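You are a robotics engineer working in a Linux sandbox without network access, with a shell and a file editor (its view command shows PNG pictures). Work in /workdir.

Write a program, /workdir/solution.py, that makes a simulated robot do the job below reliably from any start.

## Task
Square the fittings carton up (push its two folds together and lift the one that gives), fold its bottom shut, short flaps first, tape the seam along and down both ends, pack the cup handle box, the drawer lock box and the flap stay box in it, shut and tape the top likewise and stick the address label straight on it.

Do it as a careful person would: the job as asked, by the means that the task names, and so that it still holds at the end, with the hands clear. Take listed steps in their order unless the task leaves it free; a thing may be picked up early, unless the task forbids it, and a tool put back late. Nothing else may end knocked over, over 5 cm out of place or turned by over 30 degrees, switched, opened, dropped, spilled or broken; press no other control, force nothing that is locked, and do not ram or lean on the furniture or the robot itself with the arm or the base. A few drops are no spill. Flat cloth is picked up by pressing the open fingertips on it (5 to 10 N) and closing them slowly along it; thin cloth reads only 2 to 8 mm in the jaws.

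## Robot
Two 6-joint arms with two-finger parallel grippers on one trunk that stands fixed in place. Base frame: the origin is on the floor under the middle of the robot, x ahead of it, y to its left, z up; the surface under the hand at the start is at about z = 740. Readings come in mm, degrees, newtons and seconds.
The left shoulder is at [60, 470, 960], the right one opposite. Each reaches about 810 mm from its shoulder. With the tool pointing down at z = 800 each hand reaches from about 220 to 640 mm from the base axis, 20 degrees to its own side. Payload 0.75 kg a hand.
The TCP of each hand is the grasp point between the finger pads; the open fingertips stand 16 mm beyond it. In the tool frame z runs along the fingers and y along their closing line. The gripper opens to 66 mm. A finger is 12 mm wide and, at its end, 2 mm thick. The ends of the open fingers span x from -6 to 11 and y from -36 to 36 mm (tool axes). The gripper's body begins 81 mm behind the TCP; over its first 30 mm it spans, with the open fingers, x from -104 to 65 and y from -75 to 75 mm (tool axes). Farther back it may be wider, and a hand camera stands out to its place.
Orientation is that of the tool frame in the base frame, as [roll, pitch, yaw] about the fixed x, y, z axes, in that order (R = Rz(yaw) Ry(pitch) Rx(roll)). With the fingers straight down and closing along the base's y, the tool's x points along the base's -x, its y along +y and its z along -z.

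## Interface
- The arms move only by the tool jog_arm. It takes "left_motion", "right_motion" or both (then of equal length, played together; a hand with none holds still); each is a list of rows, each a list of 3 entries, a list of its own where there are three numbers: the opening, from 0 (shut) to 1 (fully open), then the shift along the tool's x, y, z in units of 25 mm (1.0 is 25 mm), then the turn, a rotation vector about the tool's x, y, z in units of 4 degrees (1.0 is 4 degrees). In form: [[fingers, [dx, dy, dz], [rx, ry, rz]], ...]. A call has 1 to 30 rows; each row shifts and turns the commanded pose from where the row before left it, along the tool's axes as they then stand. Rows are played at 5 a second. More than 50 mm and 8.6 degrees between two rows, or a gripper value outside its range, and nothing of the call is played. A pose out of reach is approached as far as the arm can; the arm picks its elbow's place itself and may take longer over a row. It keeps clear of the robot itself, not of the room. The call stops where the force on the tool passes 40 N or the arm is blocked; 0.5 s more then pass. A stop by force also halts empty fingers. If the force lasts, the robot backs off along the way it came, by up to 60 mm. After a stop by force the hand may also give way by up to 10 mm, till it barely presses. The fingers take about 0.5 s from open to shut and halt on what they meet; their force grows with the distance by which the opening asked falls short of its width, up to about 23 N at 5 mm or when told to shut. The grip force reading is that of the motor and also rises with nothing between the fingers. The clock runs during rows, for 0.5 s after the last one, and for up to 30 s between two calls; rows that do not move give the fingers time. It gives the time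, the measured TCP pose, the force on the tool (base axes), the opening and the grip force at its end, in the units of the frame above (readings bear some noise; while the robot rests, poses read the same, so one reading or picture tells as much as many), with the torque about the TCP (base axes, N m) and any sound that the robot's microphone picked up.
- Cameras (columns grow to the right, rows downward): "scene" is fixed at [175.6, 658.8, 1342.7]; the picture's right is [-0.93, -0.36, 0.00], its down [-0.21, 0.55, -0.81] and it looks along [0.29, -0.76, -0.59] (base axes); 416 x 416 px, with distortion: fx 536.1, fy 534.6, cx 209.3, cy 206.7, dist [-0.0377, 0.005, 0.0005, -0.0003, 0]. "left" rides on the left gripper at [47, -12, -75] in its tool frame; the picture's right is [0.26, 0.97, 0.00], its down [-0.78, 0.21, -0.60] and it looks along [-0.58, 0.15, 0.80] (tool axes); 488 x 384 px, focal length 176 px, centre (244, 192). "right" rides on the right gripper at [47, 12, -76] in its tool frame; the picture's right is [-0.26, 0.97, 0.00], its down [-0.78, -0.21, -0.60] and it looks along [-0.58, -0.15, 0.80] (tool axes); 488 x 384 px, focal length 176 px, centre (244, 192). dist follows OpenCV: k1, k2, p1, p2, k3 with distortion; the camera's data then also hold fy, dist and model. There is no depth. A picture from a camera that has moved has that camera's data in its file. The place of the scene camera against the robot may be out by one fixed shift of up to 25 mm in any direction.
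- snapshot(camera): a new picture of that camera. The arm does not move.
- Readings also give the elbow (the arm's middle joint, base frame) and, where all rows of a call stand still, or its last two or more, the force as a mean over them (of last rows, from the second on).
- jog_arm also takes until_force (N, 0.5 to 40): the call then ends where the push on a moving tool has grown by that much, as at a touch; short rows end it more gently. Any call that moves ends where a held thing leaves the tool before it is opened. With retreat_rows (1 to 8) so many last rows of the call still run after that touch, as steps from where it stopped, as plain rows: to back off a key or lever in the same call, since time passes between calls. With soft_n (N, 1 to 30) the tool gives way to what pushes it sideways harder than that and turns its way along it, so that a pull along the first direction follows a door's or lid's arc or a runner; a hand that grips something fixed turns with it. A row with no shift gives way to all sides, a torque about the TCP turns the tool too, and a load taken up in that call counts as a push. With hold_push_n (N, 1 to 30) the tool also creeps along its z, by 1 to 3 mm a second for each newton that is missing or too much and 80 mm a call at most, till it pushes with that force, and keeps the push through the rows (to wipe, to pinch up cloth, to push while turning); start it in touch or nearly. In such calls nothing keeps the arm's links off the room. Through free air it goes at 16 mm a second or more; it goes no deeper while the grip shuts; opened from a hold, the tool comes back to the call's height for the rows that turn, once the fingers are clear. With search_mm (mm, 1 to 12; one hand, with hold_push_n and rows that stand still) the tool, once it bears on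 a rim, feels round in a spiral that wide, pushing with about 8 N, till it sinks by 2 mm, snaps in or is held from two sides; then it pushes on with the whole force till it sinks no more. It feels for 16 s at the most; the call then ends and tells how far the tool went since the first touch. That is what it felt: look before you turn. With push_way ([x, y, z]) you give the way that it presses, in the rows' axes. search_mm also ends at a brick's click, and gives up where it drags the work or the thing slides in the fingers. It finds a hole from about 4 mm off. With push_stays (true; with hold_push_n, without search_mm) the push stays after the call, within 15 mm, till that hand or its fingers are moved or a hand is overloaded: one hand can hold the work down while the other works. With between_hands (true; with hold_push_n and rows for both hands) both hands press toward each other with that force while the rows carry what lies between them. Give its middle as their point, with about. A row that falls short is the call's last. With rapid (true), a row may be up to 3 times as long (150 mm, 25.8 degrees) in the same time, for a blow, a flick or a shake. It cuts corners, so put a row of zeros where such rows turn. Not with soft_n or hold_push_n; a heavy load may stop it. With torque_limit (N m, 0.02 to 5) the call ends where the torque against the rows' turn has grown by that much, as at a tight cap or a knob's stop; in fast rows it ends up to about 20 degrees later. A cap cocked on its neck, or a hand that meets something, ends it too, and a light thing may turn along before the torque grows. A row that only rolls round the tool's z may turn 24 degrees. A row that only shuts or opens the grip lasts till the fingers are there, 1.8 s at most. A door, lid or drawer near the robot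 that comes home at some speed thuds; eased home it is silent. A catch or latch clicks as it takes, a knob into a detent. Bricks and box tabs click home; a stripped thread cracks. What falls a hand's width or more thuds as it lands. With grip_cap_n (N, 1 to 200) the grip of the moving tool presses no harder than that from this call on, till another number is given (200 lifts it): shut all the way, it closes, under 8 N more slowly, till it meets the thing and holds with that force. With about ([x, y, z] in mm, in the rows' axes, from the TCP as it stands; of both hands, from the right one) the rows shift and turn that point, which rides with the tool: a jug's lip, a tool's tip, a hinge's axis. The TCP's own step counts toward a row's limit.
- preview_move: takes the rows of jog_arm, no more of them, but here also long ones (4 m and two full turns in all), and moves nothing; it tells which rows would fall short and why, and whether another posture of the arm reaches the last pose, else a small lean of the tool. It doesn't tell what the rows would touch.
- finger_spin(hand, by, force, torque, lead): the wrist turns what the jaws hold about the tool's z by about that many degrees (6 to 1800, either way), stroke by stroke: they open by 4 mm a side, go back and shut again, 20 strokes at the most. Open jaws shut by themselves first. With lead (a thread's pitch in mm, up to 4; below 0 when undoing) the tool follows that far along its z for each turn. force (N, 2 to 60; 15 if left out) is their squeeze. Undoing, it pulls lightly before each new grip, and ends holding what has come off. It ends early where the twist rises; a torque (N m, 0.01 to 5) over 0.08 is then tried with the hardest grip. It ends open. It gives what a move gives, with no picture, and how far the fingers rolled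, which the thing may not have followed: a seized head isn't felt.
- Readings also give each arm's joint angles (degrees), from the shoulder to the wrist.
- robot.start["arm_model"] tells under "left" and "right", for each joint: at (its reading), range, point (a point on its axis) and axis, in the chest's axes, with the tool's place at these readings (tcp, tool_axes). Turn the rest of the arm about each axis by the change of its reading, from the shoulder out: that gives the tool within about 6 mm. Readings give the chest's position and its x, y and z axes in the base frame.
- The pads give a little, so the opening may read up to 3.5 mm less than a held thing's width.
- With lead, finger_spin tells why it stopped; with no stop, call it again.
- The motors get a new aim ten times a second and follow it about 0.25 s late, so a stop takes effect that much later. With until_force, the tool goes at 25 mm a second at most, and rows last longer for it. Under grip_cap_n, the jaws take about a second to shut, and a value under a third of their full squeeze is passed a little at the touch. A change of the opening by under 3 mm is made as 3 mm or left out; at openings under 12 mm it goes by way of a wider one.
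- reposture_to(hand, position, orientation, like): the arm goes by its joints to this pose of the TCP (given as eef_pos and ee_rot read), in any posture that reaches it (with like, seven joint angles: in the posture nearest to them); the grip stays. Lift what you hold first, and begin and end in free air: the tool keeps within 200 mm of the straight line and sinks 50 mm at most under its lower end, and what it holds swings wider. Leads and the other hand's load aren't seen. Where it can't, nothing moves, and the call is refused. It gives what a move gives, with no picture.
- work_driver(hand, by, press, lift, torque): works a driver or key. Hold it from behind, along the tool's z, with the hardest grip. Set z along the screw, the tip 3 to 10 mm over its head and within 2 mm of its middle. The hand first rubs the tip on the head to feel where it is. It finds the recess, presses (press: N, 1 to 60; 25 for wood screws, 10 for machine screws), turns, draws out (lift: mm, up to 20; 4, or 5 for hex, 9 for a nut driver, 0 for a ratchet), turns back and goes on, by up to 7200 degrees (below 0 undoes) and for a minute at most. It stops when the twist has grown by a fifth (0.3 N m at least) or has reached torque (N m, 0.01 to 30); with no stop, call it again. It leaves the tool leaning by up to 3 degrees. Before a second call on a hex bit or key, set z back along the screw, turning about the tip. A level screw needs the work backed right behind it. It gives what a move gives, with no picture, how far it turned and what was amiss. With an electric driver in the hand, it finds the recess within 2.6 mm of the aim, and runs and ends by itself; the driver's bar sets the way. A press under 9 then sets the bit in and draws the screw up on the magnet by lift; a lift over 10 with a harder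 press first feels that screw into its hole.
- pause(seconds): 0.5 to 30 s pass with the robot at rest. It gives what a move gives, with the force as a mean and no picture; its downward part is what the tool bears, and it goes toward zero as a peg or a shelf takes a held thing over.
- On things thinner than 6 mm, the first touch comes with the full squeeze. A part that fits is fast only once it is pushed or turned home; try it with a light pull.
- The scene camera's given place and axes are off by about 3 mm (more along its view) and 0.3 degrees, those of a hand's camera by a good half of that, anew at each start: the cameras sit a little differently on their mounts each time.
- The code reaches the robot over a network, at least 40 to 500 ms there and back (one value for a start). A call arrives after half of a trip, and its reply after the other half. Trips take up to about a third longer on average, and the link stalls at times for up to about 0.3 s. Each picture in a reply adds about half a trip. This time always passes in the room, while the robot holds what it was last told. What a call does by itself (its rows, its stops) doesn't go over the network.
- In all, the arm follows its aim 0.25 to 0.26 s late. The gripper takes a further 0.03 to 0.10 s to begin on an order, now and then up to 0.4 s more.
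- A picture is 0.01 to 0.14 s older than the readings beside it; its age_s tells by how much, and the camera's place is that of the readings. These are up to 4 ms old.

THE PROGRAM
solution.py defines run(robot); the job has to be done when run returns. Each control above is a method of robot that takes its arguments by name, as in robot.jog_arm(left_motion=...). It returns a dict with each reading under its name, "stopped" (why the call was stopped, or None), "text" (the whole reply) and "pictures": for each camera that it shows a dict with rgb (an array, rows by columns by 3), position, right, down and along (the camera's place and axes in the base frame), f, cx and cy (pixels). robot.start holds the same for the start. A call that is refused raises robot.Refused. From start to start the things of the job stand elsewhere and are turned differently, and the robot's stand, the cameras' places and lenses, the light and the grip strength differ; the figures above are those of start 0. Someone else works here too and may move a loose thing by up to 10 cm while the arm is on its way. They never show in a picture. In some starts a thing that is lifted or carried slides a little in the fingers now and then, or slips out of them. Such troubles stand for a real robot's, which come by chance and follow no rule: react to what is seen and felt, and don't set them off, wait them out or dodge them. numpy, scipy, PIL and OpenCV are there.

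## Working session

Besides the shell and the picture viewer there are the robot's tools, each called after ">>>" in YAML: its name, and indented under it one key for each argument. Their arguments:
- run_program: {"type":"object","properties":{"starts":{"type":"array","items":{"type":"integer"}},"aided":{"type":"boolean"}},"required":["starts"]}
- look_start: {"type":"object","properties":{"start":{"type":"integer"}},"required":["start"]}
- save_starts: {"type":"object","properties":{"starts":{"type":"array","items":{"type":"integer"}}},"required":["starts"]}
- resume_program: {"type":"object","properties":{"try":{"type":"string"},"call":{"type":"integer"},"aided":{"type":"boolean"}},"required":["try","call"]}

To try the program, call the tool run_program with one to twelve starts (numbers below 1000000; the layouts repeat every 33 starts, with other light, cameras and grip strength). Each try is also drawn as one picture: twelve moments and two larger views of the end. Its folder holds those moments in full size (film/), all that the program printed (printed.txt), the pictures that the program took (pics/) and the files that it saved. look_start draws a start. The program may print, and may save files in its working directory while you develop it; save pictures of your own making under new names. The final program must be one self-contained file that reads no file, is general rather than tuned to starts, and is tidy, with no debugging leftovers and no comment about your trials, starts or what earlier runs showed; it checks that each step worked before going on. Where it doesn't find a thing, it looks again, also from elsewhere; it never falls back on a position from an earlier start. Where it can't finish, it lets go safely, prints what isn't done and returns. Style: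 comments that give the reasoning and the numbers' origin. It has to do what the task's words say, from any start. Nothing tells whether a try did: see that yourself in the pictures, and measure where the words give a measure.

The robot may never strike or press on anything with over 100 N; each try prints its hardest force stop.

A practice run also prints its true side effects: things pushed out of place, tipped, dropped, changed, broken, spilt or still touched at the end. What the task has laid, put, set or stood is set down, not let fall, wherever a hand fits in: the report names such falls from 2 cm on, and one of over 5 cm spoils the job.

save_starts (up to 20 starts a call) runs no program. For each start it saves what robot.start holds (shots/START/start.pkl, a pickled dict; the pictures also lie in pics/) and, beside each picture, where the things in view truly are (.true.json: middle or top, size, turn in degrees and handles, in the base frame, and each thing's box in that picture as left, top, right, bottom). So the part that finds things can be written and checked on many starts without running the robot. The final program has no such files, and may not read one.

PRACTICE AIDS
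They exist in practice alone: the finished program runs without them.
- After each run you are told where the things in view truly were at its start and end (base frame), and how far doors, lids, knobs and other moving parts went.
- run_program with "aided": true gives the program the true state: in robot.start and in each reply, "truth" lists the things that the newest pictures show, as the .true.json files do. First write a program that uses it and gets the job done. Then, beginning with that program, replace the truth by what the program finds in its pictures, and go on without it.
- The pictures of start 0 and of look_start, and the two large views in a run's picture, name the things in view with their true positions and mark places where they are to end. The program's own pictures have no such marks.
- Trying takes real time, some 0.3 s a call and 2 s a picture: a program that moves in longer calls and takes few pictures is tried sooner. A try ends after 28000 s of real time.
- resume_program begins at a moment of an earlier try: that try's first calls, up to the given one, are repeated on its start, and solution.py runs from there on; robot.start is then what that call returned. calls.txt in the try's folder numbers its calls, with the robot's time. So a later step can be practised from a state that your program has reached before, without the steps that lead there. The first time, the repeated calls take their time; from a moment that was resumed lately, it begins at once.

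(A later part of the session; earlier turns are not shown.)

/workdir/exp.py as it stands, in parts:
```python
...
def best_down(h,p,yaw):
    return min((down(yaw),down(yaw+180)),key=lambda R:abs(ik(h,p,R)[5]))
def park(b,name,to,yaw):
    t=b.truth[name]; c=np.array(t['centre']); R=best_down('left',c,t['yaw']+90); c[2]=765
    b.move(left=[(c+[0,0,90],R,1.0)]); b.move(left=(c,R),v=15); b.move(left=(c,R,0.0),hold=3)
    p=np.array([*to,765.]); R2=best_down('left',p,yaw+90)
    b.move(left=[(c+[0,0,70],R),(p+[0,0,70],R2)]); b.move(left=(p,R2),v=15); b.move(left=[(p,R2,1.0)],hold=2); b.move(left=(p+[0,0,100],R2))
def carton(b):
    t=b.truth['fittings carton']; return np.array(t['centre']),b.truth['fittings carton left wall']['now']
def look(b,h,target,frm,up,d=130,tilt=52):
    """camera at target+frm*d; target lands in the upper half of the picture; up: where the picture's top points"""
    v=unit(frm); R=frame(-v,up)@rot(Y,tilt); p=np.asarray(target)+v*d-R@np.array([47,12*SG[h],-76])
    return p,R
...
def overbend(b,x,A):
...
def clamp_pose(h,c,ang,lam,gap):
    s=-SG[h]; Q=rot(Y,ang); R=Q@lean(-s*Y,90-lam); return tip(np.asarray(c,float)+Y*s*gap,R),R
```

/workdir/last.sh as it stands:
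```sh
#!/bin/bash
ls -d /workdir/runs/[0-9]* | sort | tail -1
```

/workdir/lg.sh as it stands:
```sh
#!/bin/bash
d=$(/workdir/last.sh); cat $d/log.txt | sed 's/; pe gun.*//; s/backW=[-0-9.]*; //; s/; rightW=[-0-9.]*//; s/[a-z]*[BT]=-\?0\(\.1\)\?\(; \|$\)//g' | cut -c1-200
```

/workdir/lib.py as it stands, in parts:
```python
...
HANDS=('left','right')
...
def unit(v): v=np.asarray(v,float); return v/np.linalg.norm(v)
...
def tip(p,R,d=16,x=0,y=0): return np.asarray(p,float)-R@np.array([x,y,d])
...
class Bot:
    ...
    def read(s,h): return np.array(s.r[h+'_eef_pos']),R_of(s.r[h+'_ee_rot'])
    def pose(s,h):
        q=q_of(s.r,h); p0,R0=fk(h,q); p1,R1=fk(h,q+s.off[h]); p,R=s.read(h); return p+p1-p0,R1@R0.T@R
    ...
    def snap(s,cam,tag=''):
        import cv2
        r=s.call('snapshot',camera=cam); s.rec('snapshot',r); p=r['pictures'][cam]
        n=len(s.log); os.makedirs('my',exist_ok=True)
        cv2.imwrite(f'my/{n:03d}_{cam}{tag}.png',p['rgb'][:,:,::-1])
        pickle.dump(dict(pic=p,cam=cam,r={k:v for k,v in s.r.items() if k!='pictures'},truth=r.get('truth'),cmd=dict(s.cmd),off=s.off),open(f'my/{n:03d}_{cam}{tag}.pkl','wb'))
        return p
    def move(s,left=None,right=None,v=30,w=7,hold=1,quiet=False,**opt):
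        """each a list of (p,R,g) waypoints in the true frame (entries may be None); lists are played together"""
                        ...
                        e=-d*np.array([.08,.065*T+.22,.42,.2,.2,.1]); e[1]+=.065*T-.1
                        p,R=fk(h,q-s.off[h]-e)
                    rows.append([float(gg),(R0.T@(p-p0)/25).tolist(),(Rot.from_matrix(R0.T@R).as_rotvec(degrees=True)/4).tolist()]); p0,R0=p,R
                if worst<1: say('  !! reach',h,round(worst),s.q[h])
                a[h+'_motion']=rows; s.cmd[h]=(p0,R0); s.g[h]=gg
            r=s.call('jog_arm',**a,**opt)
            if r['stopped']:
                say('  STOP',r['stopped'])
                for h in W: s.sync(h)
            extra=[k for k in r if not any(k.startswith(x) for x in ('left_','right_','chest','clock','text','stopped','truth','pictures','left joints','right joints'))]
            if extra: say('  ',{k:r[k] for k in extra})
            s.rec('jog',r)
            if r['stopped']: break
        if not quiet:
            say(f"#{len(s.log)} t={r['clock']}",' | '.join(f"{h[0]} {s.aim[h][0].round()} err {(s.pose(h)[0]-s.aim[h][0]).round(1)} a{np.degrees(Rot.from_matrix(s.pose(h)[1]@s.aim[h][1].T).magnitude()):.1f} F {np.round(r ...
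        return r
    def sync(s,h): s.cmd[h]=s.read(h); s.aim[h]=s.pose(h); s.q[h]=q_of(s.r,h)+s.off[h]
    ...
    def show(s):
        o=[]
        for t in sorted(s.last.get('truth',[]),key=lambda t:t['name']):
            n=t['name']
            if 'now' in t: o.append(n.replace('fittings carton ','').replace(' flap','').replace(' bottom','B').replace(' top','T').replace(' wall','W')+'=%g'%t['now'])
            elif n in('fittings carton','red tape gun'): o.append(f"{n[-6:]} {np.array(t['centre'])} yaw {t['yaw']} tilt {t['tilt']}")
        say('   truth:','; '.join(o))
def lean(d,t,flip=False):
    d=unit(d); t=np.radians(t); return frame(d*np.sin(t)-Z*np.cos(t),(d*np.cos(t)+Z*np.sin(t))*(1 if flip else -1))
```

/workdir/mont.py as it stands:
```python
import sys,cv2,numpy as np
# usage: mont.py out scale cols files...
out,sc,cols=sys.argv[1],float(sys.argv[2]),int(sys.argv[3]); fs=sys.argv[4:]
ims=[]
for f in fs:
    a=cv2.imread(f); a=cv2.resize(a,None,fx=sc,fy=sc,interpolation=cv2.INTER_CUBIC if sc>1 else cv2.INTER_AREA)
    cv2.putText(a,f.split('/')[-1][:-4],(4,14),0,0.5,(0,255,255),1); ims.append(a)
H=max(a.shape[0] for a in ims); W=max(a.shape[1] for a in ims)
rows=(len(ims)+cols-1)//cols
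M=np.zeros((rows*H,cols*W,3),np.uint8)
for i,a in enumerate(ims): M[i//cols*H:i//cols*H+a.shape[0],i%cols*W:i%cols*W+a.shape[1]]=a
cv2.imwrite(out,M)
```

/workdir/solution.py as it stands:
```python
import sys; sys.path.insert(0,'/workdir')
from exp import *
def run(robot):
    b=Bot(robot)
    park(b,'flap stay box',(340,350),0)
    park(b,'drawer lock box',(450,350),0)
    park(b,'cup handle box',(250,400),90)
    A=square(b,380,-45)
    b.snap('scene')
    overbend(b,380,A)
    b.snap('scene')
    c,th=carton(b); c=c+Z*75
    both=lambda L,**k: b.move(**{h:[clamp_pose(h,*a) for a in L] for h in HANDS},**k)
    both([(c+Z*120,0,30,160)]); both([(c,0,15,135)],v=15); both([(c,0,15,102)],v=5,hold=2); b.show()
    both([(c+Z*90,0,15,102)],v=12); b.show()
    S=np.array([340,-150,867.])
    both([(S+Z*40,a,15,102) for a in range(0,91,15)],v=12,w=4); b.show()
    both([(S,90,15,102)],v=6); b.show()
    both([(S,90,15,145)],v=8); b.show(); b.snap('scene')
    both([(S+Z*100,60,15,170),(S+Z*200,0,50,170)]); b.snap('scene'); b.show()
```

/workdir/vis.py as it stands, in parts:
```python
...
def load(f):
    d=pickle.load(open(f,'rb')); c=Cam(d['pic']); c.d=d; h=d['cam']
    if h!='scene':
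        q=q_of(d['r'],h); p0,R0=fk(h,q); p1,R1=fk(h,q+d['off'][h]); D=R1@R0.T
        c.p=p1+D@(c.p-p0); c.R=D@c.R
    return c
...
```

View /workdir/tmp/a.png

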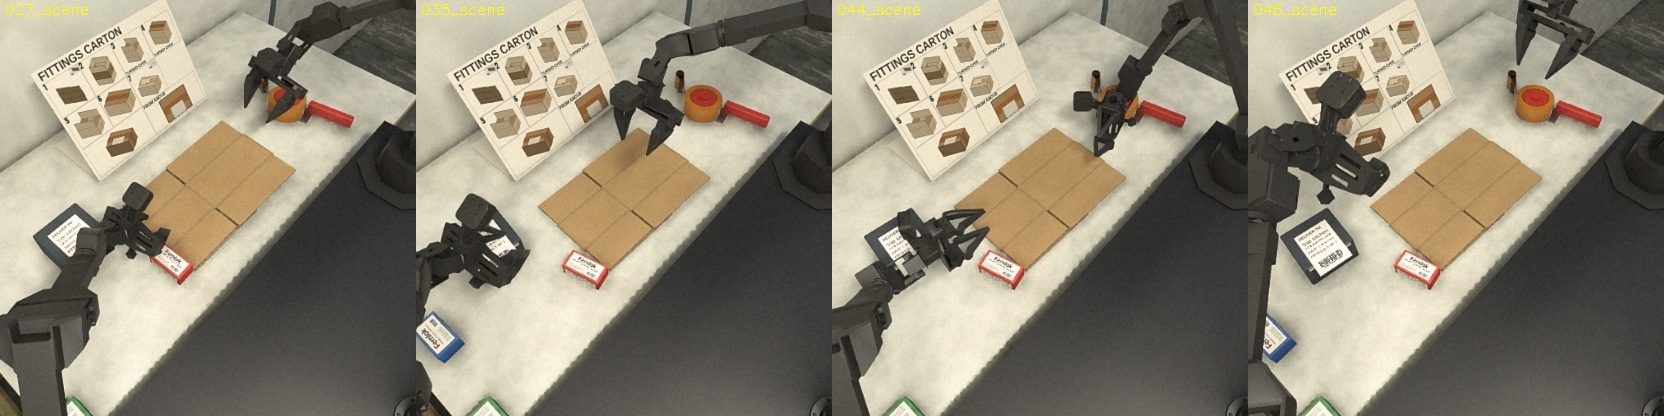

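```bash
cd /workdir; ./lg.sh | head -23 | cut -c1-120; echo; head -8 runs/008_start27/log.txt | cut -c1-120; python3 -c "
import pickle
for r in ('008','019'):
  L=pickle.load(open(f'runs/{r}_start27/log.pkl','rb'))
  for e in L[:8]:
    print(r,e['r']['clock'],[t['centre'] for t in e['r'].get('truth',[]) if t['name']=='flap stay box'])
"
```

```text
#1 t=2.5 l [404.  70. 855.] err [ 0.4 -0.5  0.5] a0.3 F [-3.  4.  1.] o 65.9
#2 t=4.5 l [404.  70. 765.] err [0.9 0.4 0.3] a0.1 F [-0. -0.  1.] o 65.9
#3 t=6.3 l [404.  70. 765.] err [ 0.2  1.1 -1.5] a0.3 F [-1.  2.  1.] o 0.0
#4 t=9.6 l [340. 350. 835.] err [-0.1 -2.5 -0.2] a0.5 F [ 4. -1. -0.] o 0.0
#5 t=11.4 l [340. 350. 765.] err [ 0.1 -3.2  0.2] a0.9 F [ 0. -2.  2.] o 0.0
#6 t=13.0 l [340. 350. 765.] err [-0.2 -3.  -0.1] a0.9 F [0. 0. 1.] o 65.9
#7 t=14.5 l [340. 350. 865.] err [-0.8 -1.3 -1.5] a0.9 F [-0.  1. -2.] o 65.9
#8 t=17.7 l [398. 225. 855.] err [-0.7 -0.2  0.9] a0.5 F [-2.  3.  0.] o 65.9
#9 t=19.7 l [398. 225. 765.] err [-0.4 -2.2  1.5] a0.5 F [1. 1. 1.] o 65.9
#10 t=21.3 l [398. 225. 765.] err [-0.9 -1.9  0.5] a0.4 F [0. 0. 4.] o 51.5
#11 t=25.0 l [450. 350. 835.] err [-2.9 -1.8 -1.8] a0.7 F [-2.  1. -2.] o 51.5
#12 t=26.8 l [450. 350. 765.] err [-0.8 -2.   1.5] a0.9 F [-1.  0.  7.] o 51.5
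#13 t=28.2 l [450. 350. 765.] err [-1.  -2.4 -0.5] a0.9 F [-0.  0.  2.] o 65.9
#14 t=29.7 l [450. 350. 865.] err [-2.3 -1.4 -2. ] a0.9 F [ 0. -1. -2.] o 65.9
#15 t=32.3 l [277. 168. 855.] err [ 0.3 -0.4  2.3] a0.5 F [-2.  1. -1.] o 65.9
#16 t=34.2 l [277. 168. 765.] err [ 0.2 -2.   3.2] a0.4 F [ 1. -0.  2.] o 65.9
#17 t=35.8 l [277. 168. 765.] err [-0.  -1.9  3. ] a0.4 F [-0. -0.  7.] o 54.6
#18 t=38.8 l [250. 400. 835.] err [-1.6 -2.1 -0.4] a0.4 F [ 2. -0. -3.] o 54.6
#19 t=40.5 l [250. 400. 765.] err [-0.3 -2.7  3.6] a1.0 F [-2.  1. 25.] o 54.6
#20 t=41.9 l [250. 400. 765.] err [-0.9 -2.9  1.7] a0.8 F [0. 0. 5.] o 65.5
#21 t=43.6 l [250. 400. 865.] err [-1.4 -2.3  1.3] a0.9 F [-0.  0. -2.] o 65.5
  STOP stopped in row 24 (right hand): the arm was blocked (hand on something outside); the commanded pose is now the me
   {'stops so far': 1}

#1 t=2.5 l [404.  70. 855.] err [ 0.4 -0.5  0.5] a0.3 F [-3.  4.  1.] o 65.9
#2 t=4.5 l [404.  70. 765.] err [1.  0.2 0.4] a0.1 F [ 0. -1.  1.] o 65.9
#3 t=6.1 l [404.  70. 765.] err [ 0.7  0.5 -0.6] a0.2 F [-1.  1.  2.] o 44.5
#4 t=9.2 l [340. 330. 835.] err [-0.2 -1.9 -1. ] a0.5 F [ 4. -2. -2.] o 44.5
#5 t=11.0 l [340. 330. 765.] err [-0.2 -1.7  0.5] a0.2 F [ 0. -1.  6.] o 44.5
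#6 t=12.4 l [340. 330. 765.] err [-0.1 -2.4 -0.2] a0.5 F [ 1. -0.  2.] o 65.9
#7 t=13.9 l [340. 330. 865.] err [-1.1 -1.  -0.6] a0.8 F [ 0.  0. -1.] o 65.9
#8 t=17.1 l [398. 225. 855.] err [-1.4 -0.1 -0.7] a0.4 F [-2.  2.  0.] o 65.9
008 2.5 [[404.0, 70.0, 757.0]]
008 4.5 [[404.0, 70.0, 757.0]]
008 6.1 [[404.0, 69.0, 757.0]]
008 9.2 [[340.0, 328.0, 826.0]]
008 11.0 [[340.0, 328.0, 758.0]]
008 12.4 [[340.0, 328.0, 757.0]]
008 13.9 [[340.0, 328.0, 757.0]]
008 17.1 [[340.0, 328.0, 757.0]]
019 2.5 [[404.0, 70.0, 757.0]]
019 4.5 [[331.0, 37.0, 757.0]]
019 6.3 [[331.0, 37.0, 757.0]]
019 9.6 [[331.0, 37.0, 757.0]]
019 11.4 [[331.0, 37.0, 757.0]]
019 13.0 [[331.0, 37.0, 757.0]]
019 14.5 [[331.0, 37.0, 757.0]]
019 17.7 [[331.0, 37.0, 757.0]]
```

```bash
cd /workdir
python3 - <<'EOF'
s=open('lib.py').read()
s=s.replace("                for h in W: s.sync(h)\n","                for h in HANDS: s.sync(h)\n")
s=s.replace("'pictures','left joints'","'pictures','stops so','left joints'")
open('lib.py','w').write(s)
s=open('exp.py').read()
a=s.index('def park'); e=s.index('def carton')
s=s[:a]+'''def park(b,name,to,yaw):
    for _ in range(3):
        t=b.truth[name]; c=np.array(t['centre']); R=best_down('left',c,t['yaw']+90); c[2]=765
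        b.move(left=[(c+[0,0,90],R,1.0)],quiet=True); b.move(left=(c,R),v=15,quiet=True)
        if np.linalg.norm((b.truth[name]['centre']-c)[:2])<6: break
        b.move(left=[(c+[0,0,90],R,1.0)],quiet=True)
    b.move(left=(c,R,0.0),hold=3,quiet=True)
    p=np.array([*to,765.]); R2=best_down('left',p,yaw+90)
    b.move(left=[(c+[0,0,70],R),(p+[0,0,70],R2),(p+Z*20,R2)],quiet=True); b.move(left=[(p,R2),(p,R2),(p,R2,1.0)],v=10,hold=3,quiet=True); b.move(left=(p+[0,0,100],R2),quiet=True)
'''+s[e:]
open('exp.py','w').write(s)
EOF
python3 dry.py 27 2>&1 | tail -5
```

```text
dry lines 28
```

>>> run_program:
  starts: [27]
  aided: true

```text
start 27: the program ran to its end; ended at 107 s after 42 calls; force stops 0; side effects: none; picture: runs/020_start27/film.png
truly, at the start (base frame, mm): fittings carton middle [380.0, -155.0, 742.0], turned -90.0 degrees; cup handle box middle [277.0, 168.0, 761.0], turned 119.0 degrees; fittings carton inside top [335.0, -155.0, 818.0], turned -90.0 degrees; drawer lock box middle [398.0, 225.0, 760.0], turned -78.0 degrees; flap stay box middle [404.0, 70.0, 757.0], turned -167.0 degrees; address label middle [505.0, 140.0, 815.0], turned -90.0 degrees; fittings carton back wall middle [380.0, -305.0, 751.0], turned to 178.0 degrees (shut 90.0, open 0.0); fittings carton back bottom flap middle [291.0, -305.0, 751.0], turned to 0.0 degrees (shut 90.0, open 0.0); fittings carton left wall middle [380.0, -120.0, 748.0], turned to 2.0 degrees (shut 90.0, open 0.0); fittings carton front bottom flap middle [291.0, -155.0, 742.0], turned to 0.0 degrees (shut 90.0, open 0.0); fittings carton left bottom flap middle [295.0, -120.0, 748.0], turned to 0.0 degrees (shut 90.0, open 0.0); fittings carton back top flap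 middle [469.0, -305.0, 751.0], turned to 0.0 degrees (shut 90.0, open 0.0); fittings carton front top flap middle [469.0, -155.0, 742.0], turned to 0.0 degrees (shut 90.0, open 0.0); fittings carton left top flap middle [465.0, -120.0, 748.0], turned to 0.0 degrees (shut 90.0, open 0.0); label feeder middle [531.0, 140.0, 777.0], turned -90.0 degrees; leaflet middle [739.0, -230.0, 873.0], turned -90.0 degrees
truly, at the end (base frame, mm): fittings carton middle [393.0, -118.0, 742.0], turned -92.0 degrees; cup handle box middle [252.0, 399.0, 761.0], turned 90.0 degrees; fittings carton inside top [348.0, -116.0, 818.0], turned -92.0 degrees; drawer lock box middle [448.0, 346.0, 760.0], turned 1.0 degrees; flap stay box middle [339.0, 347.0, 757.0], turned -180.0 degrees; address label middle [505.0, 140.0, 815.0], turned -90.0 degrees; fittings carton back wall middle [387.0, -258.0, 798.0], turned to 159.4 degrees (shut 90.0, open 0.0); fittings carton back bottom flap middle [298.0, -255.0, 798.0], turned to 0.0 degrees (shut 90.0, open 0.0); fittings carton right bottom flap middle [301.0, -295.0, 768.0], turned to -0.0 degrees (shut 90.0, open 0.0); fittings carton back top flap middle [476.0, -262.0, 798.0], turned to 0.1 degrees (shut 90.0, open 0.0); fittings carton left bottom flap middle [310.0, -74.0, 772.0], turned to 0.0 degrees (shut 90.0, open 0.0); fittings carton left wall middle [395.0, -78.0, 772.0], turned to 20.6 degrees (shut 90.0, open 0.0); fittings carton left top flap middle [479.0, -81.0, 772.0], turned to 0.0 degrees (shut 90.0, open 0.0); fittings carton front bottom flap middle [304.0, -114.0, 742.0], turned to 0.1 degrees (shut 90.0, open 0.0); label feeder middle [531.0, 140.0, 777.0], turned -90.0 degrees; red tape gun middle [404.0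, -566.0, 769.0], turned 10.0 degrees
truly, parts that move: fittings carton back wall turns from 90 (shut) to 0 (open) degrees: 178 at the start, 79.8 to 178 on the way, 159.4 at the end; fittings carton back bottom flap turns from 90 (shut) to 0 (open) degrees: 0 at the start, 0 to 0 on the way, 0 at the end; fittings carton left wall turns from 90 (shut) to 0 (open) degrees: 2 at the start, 2 to 100.3 on the way, 20.6 at the end; fittings carton front bottom flap turns from 90 (shut) to 0 (open) degrees: 0 at the start, 0 to 0.1 on the way, 0.1 at the end; fittings carton left bottom flap turns from 90 (shut) to 0 (open) degrees: 0 at the start, 0 to 0 on the way, 0 at the end; fittings carton back top flap turns from 90 (shut) to 0 (open) degrees: 0 at the start, 0 to 0.1 on the way, 0.1 at the end; fittings carton front top flap turns from 90 (shut) to 0 (open) degrees: 0 at the start, 0 to 0.1 on the way, 0.1 at the end; fittings carton left top flap turns from 90 (shut) to 0 (open) degrees: 0 at the start, 0 to 0 on the way, 0 at the end
```

```bash
cd /workdir; d=$(./last.sh); ./lg.sh ; python3 mont.py tmp/a.png 1 4 $d/my/*scene.png 
```

```text
#23 t=57.2 r [ 380. -257.  904.] err [ 2.  -4.1  1.7] a0.7 F [-3. -5.  3.] o 65.9
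   truth: carton [ 384. -167.  742.] yaw -90.0 tilt 0; leftW=100.3
#24 t=61.7 r [ 380. -421.  877.] err [-0.2  2.1  1.1] a0.6 F [ 0.  0. -2.] o 65.9
   truth: carton [ 386. -163.  742.] yaw -91.0 tilt 0; leftW=39.6
#27 t=65.4 r [ 380. -345.  856.] err [0.5 0.5 1.2] a0.5 F [ 0. -0.  1.] o 65.9
   truth: carton [ 386. -163.  742.] yaw -90.0 tilt 0; leftW=36.9; 
#28 t=70.4 r [ 380. -230.  909.] err [-0.4 -0.3  1.6] a0.2 F [-3. -1.  0.] o 65.9
   truth: carton [ 386. -164.  742.] yaw -90.0 tilt 0; leftW=36.4; 
#29 t=72.7 l [380. 109. 897.] err [-0.6  0.   0.6] a0.5 F [ 2. -2. -2.] o 65.5
   truth: carton [ 386. -164.  742.] yaw -90.0 tilt 0; leftW=36.4; 
#30 t=77.9 r [ 380. -122.  864.] err [ 0.9 -0.6  1.6] a0.5 F [-2. -1.  0.] o 65.9
   truth: carton [ 386. -164.  742.] yaw -90.0 tilt 0; leftW=36.4; 
#31 t=82.8 r [ 380. -230.  954.] err [-0.5 -0.9  0.4] a0.3 F [ 0.  1. -2.] o 65.9
   truth: carton [ 386. -164.  742.] yaw -90.0 tilt 0; leftW=36.4; 
#33 t=84.7 l [386.  10. 945.] err [-1.1  0.   1.5] a0.5 F [-2.  2.  1.] o 65.5 | r [ 386. -338.  945.] err [-0.7  2.1  1.3] a0.6 F [-1. -0.  1.] o 65.9
#34 t=87.3 l [386. -14. 821.] err [-0.5 -1.4  3.8] a0.2 F [-1.  2.  1.] o 65.5 | r [ 386. -314.  821.] err [3.2 1.4 3.5] a0.9 F [-2. -1.  2.] o 65.9
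#35 t=89.6 l [386. -47. 821.] err [ 0.4 -0.9  2.9] a0.4 F [-2.  2.  2.] o 65.5 | r [ 386. -281.  821.] err [3.4 1.6 3. ] a0.8 F [ 1. -1.  1.] o 65.9
   truth: carton [ 392. -119.  742.] yaw -92.0 tilt 0; leftW=24.4; 
#36 t=92.0 l [386. -47. 911.] err [-2.  -0.7  1.3] a0.6 F [ 3. -2. -2.] o 65.5 | r [ 386. -281.  911.] err [-0.9  3.   1.3] a0.9 F [ 2. -0. -3.] o 65.9
   truth: carton [ 393. -119.  742.] yaw -92.0 tilt 0; leftW=28.8; 
#37 t=98.6 l [344. -33. 907.] err [ 0.7 -1.2  3.1] a0.3 F [-2.  2.  2.] o 65.5 | r [ 344. -267.  907.] err [0.9 2.3 3.4] a0.5 F [-2. -0.  1.] o 65.9
   truth: carton [ 393. -119.  742.] yaw -92.0 tilt 0; leftW=28.8; 
#38 t=100.8 l [344. -33. 867.] err [ 1.1 -1.   3.2] a0.6 F [-3.  2.  2.] o 65.5 | r [ 344. -267.  867.] err [1.9 2.1 2.7] a0.4 F [-2. -1.  2.] o 65.9
   truth: carton [ 393. -118.  744.] yaw -92.0 tilt 1; leftW=19.1; 
#39 t=102.7 l [344.  10. 867.] err [-0.4 -1.6  2.1] a0.5 F [ 2. -3. -3.] o 65.5 | r [ 344. -310.  867.] err [0.8 2.8 3.2] a0.6 F [-2.  1.  2.] o 65.9
   truth: carton [ 393. -118.  742.] yaw -92.0 tilt 0; leftW=20.6; 
#41 t=106.6 l [ 340.   30. 1079.] err [-0.5  0.9  2.8] a0.2 F [-0.  0. -2.] o 65.5 | r [ 340. -330. 1079.] err [ 0.  -2.1  1.5] a0.6 F [ 0.  0. -1.] o 65.9
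   truth: carton [ 393. -118.  742.] yaw -92.0 tilt 0; leftW=20.6; 
```

View /workdir/tmp/a.png

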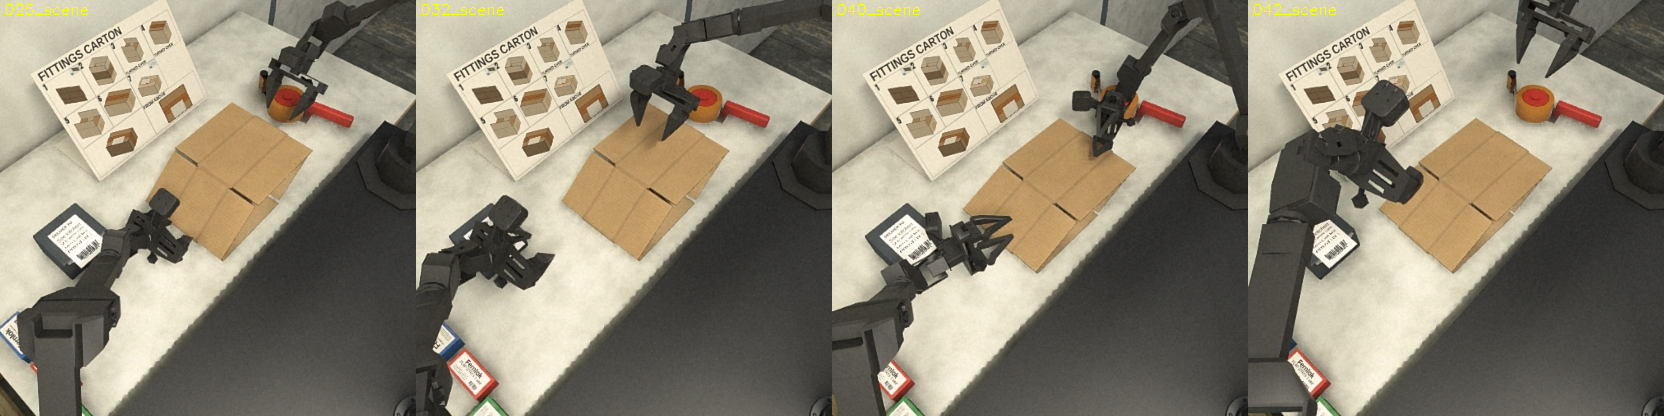

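```bash
cd /workdir; for r in 008 009 010; do echo == $r; cat runs/${r}_start27/log.txt | grep -o '^#[0-9]* t=[0-9.]*\| r \[[^]]*\]\|F \[[^]]*\] o [0-9.]*$\|carton \[[^]]*\]\|tilt [0-9]*; \|leftW=[0-9.]*' | tr '\n' ' ' | sed 's/#/\n#/g' | grep leftW | cut -c1-130| tail -14; done
```

```text
== 008
#17 t=36.8  r [ 380. -417.  757.] F [  2. -11.   3.] o 65.9 carton [ 380. -157.  742.] tilt 0;  leftW=2 
#18 t=38.1  r [ 380. -403.  781.] F [  3. -16.  -2.] o 65.9 carton [ 385. -155.  747.] tilt 3;  leftW=2 
#19 t=39.5  r [ 380. -396.  807.] F [  2. -17.  -0.] o 65.9 carton [ 387. -153.  755.] tilt 7;  leftW=2.1 
#20 t=40.8  r [ 380. -385.  830.] F [  1. -14.   4.] o 65.9 carton [ 388. -155.  742.] tilt 0;  leftW=31.1 
#21 t=42.0  r [ 380. -375.  852.] F [  1. -11.   4.] o 65.9 carton [ 388. -155.  742.] tilt 0;  leftW=41.5 
#22 t=43.1  r [ 380. -367.  870.] F [ 0. -3. -0.] o 65.9 carton [ 389. -156.  742.] tilt 0;  leftW=50.9 
#23 t=44.9  r [ 380. -327.  896.] F [ 1. -4.  1.] o 65.9 carton [ 386. -162.  742.] tilt 0;  leftW=71.7 
#24 t=46.5  r [ 380. -288.  905.] F [-0. -2. -1.] o 65.9 carton [ 384. -166.  742.] tilt 0;  leftW=89 
#25 t=47.8  r [ 380. -257.  904.] F [-4. -6.  3.] o 65.9 carton [ 385. -168.  742.] tilt 0;  leftW=99.8 
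#27 t=49.3  r [ 380. -288.  905.] F [ 2. -1.  1.] o 65.9 carton [ 385. -168.  742.] tilt 0;  leftW=90.6 
#28 t=50.9  r [ 380. -327.  896.] F [ 2. -1.  4.] o 65.9 carton [ 385. -168.  742.] tilt 0;  leftW=75.9 
#29 t=52.4  r [ 380. -361.  878.] F [-1. -6. 11.] o 65.9 carton [ 386. -166.  742.] tilt 0;  leftW=59.3 
#30 t=54.0  r [ 380. -390.  852.] F [ 0. -9.  9.] o 65.9 carton [ 387. -164.  742.] tilt 0;  leftW=42 
#31 t=55.4  r [ 380. -421.  877.] F [-1.  0. -2.] o 65.9 carton [ 386. -162.  742.] tilt 0;  leftW=40.1 carton [ 386. -162.  742.]
== 009
#35 t=70.4  r [ 386. -396.  826.] F [ 1. -1.  0.] o 65.9 carton [ 388. -162.  742.] tilt 0;  leftW=40.1 
#44 t=81.2  r [ 386. -221.  871.] F [-0. -1. -2.] o 65.9 carton [389. -98. 790.] tilt 26;  leftW=46.4 carton [ 389. -101.  782.] t
#58 t=97.8  r [ 386. -191.  852.] F [-2. -5.  1.] o 65.9 carton [393. -77. 789.] tilt 25;  leftW=36.5 carton [394. -78. 786.] tilt
#74 t=115.2  r [ 386. -167.  826.] F [ -5. -22.   7.] o 65.9 carton [406. -74. 773.] tilt 17;  leftW=53.4 carton [402. -70. 785.] 
#84 t=125.7  r [ 386. -366.  861.] F [-3.  1.  2.] o 65.9 carton [ 394. -107.  742.] tilt 0;  leftW=35.4 carton [ 394. -107.  742.
== 010
#27 t=49.5  r [ 380. -259.  903.] F [ 1. -1.  1.] o 65.9 carton [ 384. -183.  743.] tilt 1;  leftW=106.5 
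#28 t=51.1  r [ 380. -260.  901.] F [ 1. -2.  2.] o 65.9 carton [ 383. -207.  747.] tilt 3;  leftW=114.4 
#29 t=52.7  r [ 380. -261.  900.] F [ 1. -2.  2.] o 65.9 carton [ 370. -223.  758.] tilt 7;  leftW=124.6 
#30 t=54.1  r [ 380. -262.  899.] F [-1. -1.  1.] o 65.9 carton [ 368. -234.  768.] tilt 9;  leftW=131.9 
#31 t=55.5  r [ 380. -262.  897.] F [ 1. -0.  3.] o 65.9 carton [ 379. -244.  758.] tilt 8;  leftW=124.7 
#32 t=56.8  r [ 380. -262.  897.] F [-0.  0.  2.] o 65.9 carton [ 381. -268.  742.] tilt 0;  leftW=111 
#34 t=58.5  r [ 380. -270.  897.] F [0. 0. 3.] o 65.9 carton [ 381. -268.  742.] tilt 0;  leftW=112.2 
#35 t=59.9  r [ 380. -285.  897.] F [1. 1. 2.] o 65.9 carton [ 381. -268.  742.] tilt 0;  leftW=112.3 
#36 t=61.2  r [ 380. -305.  890.] F [-0. -1.  2.] o 65.9 carton [ 381. -268.  742.] tilt 0;  leftW=118.9 
#37 t=63.0  r [ 380. -335.  879.] F [-2.  2.  5.] o 65.9 carton [ 385. -286.  742.] tilt 0;  leftW=122.8 
#38 t=65.2  r [ 380. -386.  868.] F [-1.  2.  5.] o 65.9 carton [ 386. -350.  742.] tilt 0;  leftW=130.5 carton [ 387. -350.  742.
```

```bash
cd /workdir; cat > solution.py <<'EOF'
import sys; sys.path.insert(0,'/workdir')
from exp import *
def run(robot):
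    b=Bot(robot,'020',23)
    A=np.array([380,-43,746.])
    b.move(right=(b.aim['right'][0]-Y*70+Z*6,None),v=12); b.show()
    b.move(right=(b.aim['right'][0]-Y*40+Z*10,None),v=12); b.show()
    overbend(b,380,A)
    b.snap('scene')
    c,th=carton(b); c=c+Z*75
    both=lambda L,**k: b.move(**{h:[clamp_pose(h,*a) for a in L] for h in HANDS},**k)
    both([(c+Z*120,0,30,160)]); both([(c,0,15,135)],v=15); both([(c,0,15,102)],v=5,hold=2); b.show()
    both([(c+Z*90,0,15,102)],v=12); b.show()
    S=np.array([340,-150,867.])
    both([(S+Z*40,a,15,102) for a in range(0,91,15)],v=12,w=4); b.show()
    both([(S,90,15,102)],v=6); b.show()
    both([(S,90,15,145)],v=8); b.show(); b.snap('scene')
    both([(S+Z*100,60,15,170),(S+Z*200,0,50,170)]); b.snap('scene'); b.show()
EOF
python3 dry.py 27 020 23 2>&1 | tail -5
```

```text
dry lines 28
```

>>> resume_program:
  try: "runs/020_start27"
  call: 23
  aided: true

```text
start 27: the program ran to its end; ended at 106 s after 19 calls; force stops 0; side effects: none; picture: runs/021_start27/film.png
truly, at the start (base frame, mm): fittings carton middle [380.0, -155.0, 742.0], turned -90.0 degrees; cup handle box middle [277.0, 168.0, 761.0], turned 119.0 degrees; fittings carton inside top [335.0, -155.0, 818.0], turned -90.0 degrees; drawer lock box middle [398.0, 225.0, 760.0], turned -78.0 degrees; flap stay box middle [404.0, 70.0, 757.0], turned -167.0 degrees; address label middle [505.0, 140.0, 815.0], turned -90.0 degrees; fittings carton back wall middle [380.0, -305.0, 751.0], turned to 178.0 degrees (shut 90.0, open 0.0); fittings carton back bottom flap middle [291.0, -305.0, 751.0], turned to 0.0 degrees (shut 90.0, open 0.0); fittings carton left wall middle [380.0, -120.0, 748.0], turned to 2.0 degrees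 (shut 90.0, open 0.0); fittings carton front bottom flap middle [291.0, -155.0, 742.0], turned to 0.0 degrees (shut 90.0, open 0.0); fittings carton left bottom flap middle [295.0, -120.0, 748.0], turned to 0.0 degrees (shut 90.0, open 0.0); fittings carton back top flap middle [469.0, -305.0, 751.0], turned to 0.0 degrees (shut 90.0, open 0.0); fittings carton front top flap middle [469.0, -155.0, 742.0], turned to 0.0 degrees (shut 90.0, open 0.0); fittings carton left top flap middle [465.0, -120.0, 748.0], turned to 0.0 degrees (shut 90.0, open 0.0); label feeder middle [531.0, 140.0, 777.0], turned -90.0 degrees; leaflet middle [739.0, -230.0, 873.0], turned -90.0 degrees
truly, at the end (base frame, mm): fittings carton middle [389.0, -119.0, 742.0], turned -92.0 degrees; cup handle box middle [252.0, 399.0, 761.0], turned 90.0 degrees; fittings carton inside top [345.0, -118.0, 818.0], turned -92.0 degrees; drawer lock box middle [448.0, 346.0, 760.0], turned 1.0 degrees; flap stay box middle [339.0, 347.0, 757.0], turned -180.0 degrees; address label middle [505.0, 140.0, 815.0], turned -90.0 degrees; fittings carton back wall middle [385.0, -259.0, 798.0], turned to 159.5 degrees (shut 90.0, open 0.0); fittings carton back bottom flap middle [297.0, -257.0, 798.0], turned to 0.0 degrees (shut 90.0, open 0.0); fittings carton right bottom flap middle [299.0, -297.0, 768.0], turned to -0.0 degrees (shut 90.0, open 0.0); fittings carton back top flap middle [474.0, -262.0, 798.0], turned to 0.0 degrees (shut 90.0, open 0.0); fittings carton left bottom flap middle [305.0, -76.0, 772.0], turned to 0.0 degrees (shut 90.0, open 0.0); fittings carton left wall middle [390.0, -78.0, 772.0], turned to 20.5 degrees (shut 90.0, open 0.0); fittings carton left top flap middle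 [475.0, -81.0, 772.0], turned to 0.0 degrees (shut 90.0, open 0.0); fittings carton front bottom flap middle [300.0, -116.0, 742.0], turned to 0.1 degrees (shut 90.0, open 0.0); label feeder middle [531.0, 140.0, 777.0], turned -90.0 degrees; red tape gun middle [404.0, -566.0, 769.0], turned 10.0 degrees
truly, parts that move: fittings carton back wall turns from 90 (shut) to 0 (open) degrees: 178 at the start, 79.8 to 178 on the way, 159.5 at the end; fittings carton back bottom flap turns from 90 (shut) to 0 (open) degrees: 0 at the start, 0 to 0 on the way, 0 at the end; fittings carton left wall turns from 90 (shut) to 0 (open) degrees: 2 at the start, 2 to 100.3 on the way, 20.5 at the end; fittings carton front bottom flap turns from 90 (shut) to 0 (open) degrees: 0 at the start, 0 to 0.1 on the way, 0.1 at the end; fittings carton left bottom flap turns from 90 (shut) to 0 (open) degrees: 0 at the start, 0 to 0 on the way, 0 at the end; fittings carton back top flap turns from 90 (shut) to 0 (open) degrees: 0 at the start, 0 to 0 on the way, 0 at the end; fittings carton front top flap turns from 90 (shut) to 0 (open) degrees: 0 at the start, 0 to 0.1 on the way, 0.1 at the end; fittings carton left top flap turns from 90 (shut) to 0 (open) degrees: 0 at the start, 0 to 0 on the way, 0 at the end
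```

```bash
cd /workdir; d=$(./last.sh); ./lg.sh ; python3 mont.py tmp/a.png 1 4 $d/my/*scene.png 
```

```text
#24 t=59.1 r [ 380. -327.  910.] err [-1.3  1.1  0. ] a0.4 F [ 3.  1. -2.] o 65.9
   truth: carton [ 384. -167.  742.] yaw -90.0 tilt 0; leftW=40.5
#25 t=60.7 r [ 380. -367.  920.] err [-0.1  1.5  1.1] a0.6 F [ 0.  1. -2.] o 65.9
   truth: carton [ 384. -167.  742.] yaw -90.0 tilt 0; leftW=39.9
#27 t=64.4 r [ 380. -349.  857.] err [0.4 1.4 1.9] a0.5 F [1. 1. 1.] o 65.9
   truth: carton [ 384. -166.  742.] yaw -90.0 tilt 0; leftW=37.5
#28 t=69.4 r [ 380. -234.  909.] err [ 0.2 -0.2  1.8] a0.2 F [-2. -1.  1.] o 65.9
   truth: carton [ 384. -165.  742.] yaw -90.0 tilt 0; leftW=36.7
#29 t=71.7 l [380. 109. 897.] err [-0.8 -0.1  1.8] a0.3 F [ 3. -3. -2.] o 65.5
   truth: carton [ 384. -166.  742.] yaw -90.0 tilt 0; leftW=36.7
#30 t=76.9 r [ 380. -126.  864.] err [ 1.8 -0.1  1.5] a0.1 F [-3. -1.  1.] o 65.9
   truth: carton [ 384. -166.  742.] yaw -90.0 tilt 0; leftW=36.7
#31 t=81.9 r [ 380. -234.  954.] err [1.  0.6 0.9] a0.2 F [ 0.  1. -2.] o 65.9
   truth: carton [ 384. -166.  742.] yaw -90.0 tilt 0; leftW=36.7
#33 t=83.8 l [384.   8. 945.] err [-2.2  0.2  1.7] a0.2 F [-2.  3. -0.] o 65.5 | r [ 384. -340.  945.] err [1.2 1.8 1.9] a0.5 F [ 0. -0.  0.] o 65.9
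#34 t=86.3 l [384. -16. 821.] err [-0.2 -0.9  3.6] a0.1 F [-2.  2.  2.] o 65.5 | r [ 384. -316.  821.] err [3.4 1.3 3.1] a0.6 F [-3. -0.  2.] o 65.9
#35 t=88.7 l [384. -49. 821.] err [-0.3 -0.5  2.8] a0.2 F [-2.  3.  1.] o 65.5 | r [ 384. -283.  821.] err [4.5 2.4 2.6] a0.9 F [ 1. -1.  0.] o 65.9
   truth: carton [ 389. -120.  742.] yaw -91.0 tilt 0; leftW=24.4; 
#36 t=91.1 l [384. -49. 911.] err [-2.1 -0.6  0.7] a0.6 F [ 3. -3. -2.] o 65.5 | r [ 384. -283.  911.] err [0.6 3.  1.6] a0.7 F [ 3.  0. -2.] o 65.9
   truth: carton [ 389. -120.  742.] yaw -92.0 tilt 0; leftW=28.1; 
#37 t=97.5 l [344. -33. 907.] err [ 1.2 -1.9  2.6] a0.3 F [-1.  1.  2.] o 65.5 | r [ 344. -267.  907.] err [2.2 2.8 3.4] a0.6 F [-3. -0.  2.] o 65.9
   truth: carton [ 389. -120.  742.] yaw -92.0 tilt 0; leftW=28.1; 
#38 t=99.6 l [344. -33. 867.] err [ 1.8 -1.3  2.7] a0.3 F [-2.  2.  3.] o 65.5 | r [ 344. -267.  867.] err [2.9 3.  3.8] a0.7 F [-2.  0.  3.] o 65.9
   truth: carton [ 389. -119.  744.] yaw -92.0 tilt 1; leftW=19.4; 
#39 t=101.6 l [344.  10. 867.] err [-0.7 -2.   2.2] a0.4 F [ 1. -2. -3.] o 65.5 | r [ 344. -310.  867.] err [3.  3.5 3.4] a0.5 F [-2.  1.  2.] o 65.9
   truth: carton [ 389. -119.  742.] yaw -92.0 tilt 0; leftW=20.5; 
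#41 t=105.5 l [ 340.   30. 1079.] err [-1.2  0.8  2.3] a0.1 F [ 0. -0. -1.] o 65.5 | r [ 340. -330. 1079.] err [ 1.2 -0.8  0.4] a0.5 F [ 1. -0. -1.] o 65.9
   truth: carton [ 389. -119.  742.] yaw -92.0 tilt 0; leftW=20.5; 
```

View /workdir/tmp/a.png

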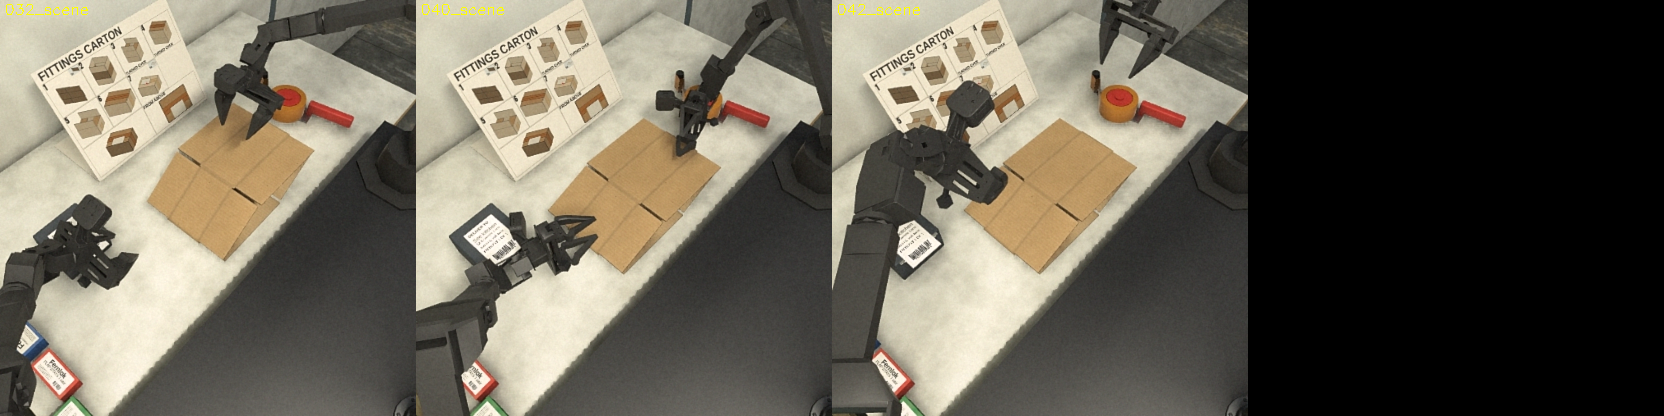

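```bash
cd /workdir; cat >> exp.py <<'EOF'
def squeeze(b,x,yC,th,gam,e,push=3):
    C=np.array([x,yC,743.]); g=np.radians(gam); w=np.radians(th-gam); wall=np.array([0,-np.cos(w),np.sin(w)])
    A=C+222*np.array([0,np.cos(g),np.sin(g)])+wall*7; B=C+150*wall; d=unit(B-A)
    RL=lean(-Y,90-e); RR=lean(Y,40+gam*0.7)
    return (tip(A+d*push,RL,x=-6),RL),(tip(B-d*push,RR),RR)
EOF
cat > solution.py <<'EOF'
import sys; sys.path.insert(0,'/workdir')
from exp import *
def run(robot):
    b=Bot(robot,'020',23)
    def go(*L,**k):
        W=[squeeze(b,380,-277,*a) for a in L]; b.move(left=[w[0] for w in W],right=[w[1] for w in W],**k); b.show()
    for a in ((104,6,33),(112,12,22),(122,17,12),(132,21,6),(137,22,5,8)): go(a,v=8,w=4)
    b.snap('scene')
    for a in ((125,15,14),(112,7,28),(100,1,38),(90,0,40,0),(84,0,40,-10)): go(a,v=8,w=4)
    b.move(left=(b.aim['left'][0]+[0,40,60],None),right=(b.aim['right'][0]+[0,-40,20],None)); b.show()
    b.snap('scene')
    c,th=carton(b); c=c+Z*75
    both=lambda L,**k: b.move(**{h:[clamp_pose(h,*a) for a in L] for h in HANDS},**k)
    both([(c+Z*30,0,25,150)]); both([(c,0,15,135)],v=15); both([(c,0,15,102)],v=5,hold=2); b.show()
    both([(c+Z*90,0,15,102)],v=12); b.show()
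    S=np.array([340,-150,867.])
    both([(S+Z*40,a,15,102) for a in range(0,91,15)],v=12,w=4); b.show()
    both([(S,90,15,102)],v=6); b.show()
    both([(S,90,15,145)],v=8); b.show(); b.snap('scene')
    both([(S+Z*100,60,15,170),(S+Z*200,0,50,170)]); b.snap('scene'); b.show()
EOF
python3 dry.py 27 020 23 2>&1 | tail -5
```

```text
dry lines 36
```

>>> resume_program:
  try: "runs/020_start27"
  call: 23
  aided: true

```text
start 27: the program ran to its end; ended at 96 s after 24 calls; force stops 0; side effects: none; picture: runs/022_start27/film.png
truly, at the start (base frame, mm): fittings carton middle [380.0, -155.0, 742.0], turned -90.0 degrees; cup handle box middle [277.0, 168.0, 761.0], turned 119.0 degrees; fittings carton inside top [335.0, -155.0, 818.0], turned -90.0 degrees; drawer lock box middle [398.0, 225.0, 760.0], turned -78.0 degrees; flap stay box middle [404.0, 70.0, 757.0], turned -167.0 degrees; address label middle [505.0, 140.0, 815.0], turned -90.0 degrees; fittings carton back wall middle [380.0, -305.0, 751.0], turned to 178.0 degrees (shut 90.0, open 0.0); fittings carton back bottom flap middle [291.0, -305.0, 751.0], turned to 0.0 degrees (shut 90.0, open 0.0); fittings carton left wall middle [380.0, -120.0, 748.0], turned to 2.0 degrees (shut 90.0, open 0.0); fittings carton front bottom flap middle [291.0, -155.0, 742.0], turned to 0.0 degrees (shut 90.0, open 0.0); fittings carton left bottom flap middle [295.0, -120.0, 748.0], turned to 0.0 degrees (shut 90.0, open 0.0); fittings carton back top flap middle [469.0, -305.0, 751.0], turned to 0.0 degrees (shut 90.0, open 0.0); fittings carton front top flap middle [469.0, -155.0, 742.0], turned to 0.0 degrees (shut 90.0, open 0.0); fittings carton left top flap middle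 [465.0, -120.0, 748.0], turned to 0.0 degrees (shut 90.0, open 0.0); label feeder middle [531.0, 140.0, 777.0], turned -90.0 degrees; leaflet middle [739.0, -230.0, 873.0], turned -90.0 degrees
truly, at the end (base frame, mm): fittings carton middle [267.0, -135.0, 866.0], turned -90.0 degrees; cup handle box middle [252.0, 399.0, 761.0], turned 90.0 degrees; fittings carton inside top [344.0, -135.0, 911.0], turned -90.0 degrees; drawer lock box middle [448.0, 346.0, 760.0], turned 1.0 degrees; flap stay box middle [339.0, 347.0, 757.0], turned -180.0 degrees; address label middle [505.0, 140.0, 815.0], turned -90.0 degrees; fittings carton right bottom flap middle [342.0, -260.0, 951.0], turned to -0.0 degrees (shut 90.0, open 0.0); fittings carton left bottom flap middle [343.0, -37.0, 951.0], turned to -0.0 degrees (shut 90.0, open 0.0); fittings carton front bottom flap middle [267.0, -135.0, 955.0], turned to 0.1 degrees (shut 90.0, open 0.0); fittings carton right wall middle [342.0, -260.0, 866.0], turned to 79.6 degrees (shut 90.0, open 0.0); fittings carton back bottom flap middle [418.0, -162.0, 955.0], turned to 0.0 degrees (shut 90.0, open 0.0); fittings carton left wall middle [343.0, -37.0, 866.0], turned to 79.6 degrees (shut 90.0, open 0.0); fittings carton back wall middle [418.0, -162.0, 866.0], turned to 100.4 degrees (shut 90.0, open 0.0); fittings carton right top flap middle [342.0, -260.0, 782.0], turned to -0.0 degrees (shut 90.0, open 0.0); fittings carton left top flap middle [343.0, -37.0, 782.0], turned to -0.0 degrees (shut 90.0, open 0.0); fittings carton back top flap middle [418.0, -162.0, 778.0], turned to 0.0 degrees (shut 90.0, open 0.0)
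truly, parts that move: fittings carton back wall turns from 90 (shut) to 0 (open) degrees: 178 at the start, 45 to 178 on the way, 100.4 at the end; fittings carton back bottom flap turns from 90 (shut) to 0 (open) degrees: 0 at the start, 0 to 0 on the way, 0 at the end; fittings carton left wall turns from 90 (shut) to 0 (open) degrees: 2 at the start, 2 to 135 on the way, 79.6 at the end; fittings carton front bottom flap turns from 90 (shut) to 0 (open) degrees: 0 at the start, 0 to 0.1 on the way, 0.1 at the end; fittings carton left bottom flap turns from 90 (shut) to 0 (open) degrees: 0 at the start, 0 to 0 on the way, -0 at the end; fittings carton back top flap turns from 90 (shut) to 0 (open) degrees: 0 at the start, 0 to 0 on the way, 0 at the end; fittings carton front top flap turns from 90 (shut) to 0 (open) degrees: 0 at the start, 0 to 2.2 on the way, 1.2 at the end; fittings carton left top flap turns from 90 (shut) to 0 (open) degrees: 0 at the start, 0 to 0 on the way, -0 at the end
```

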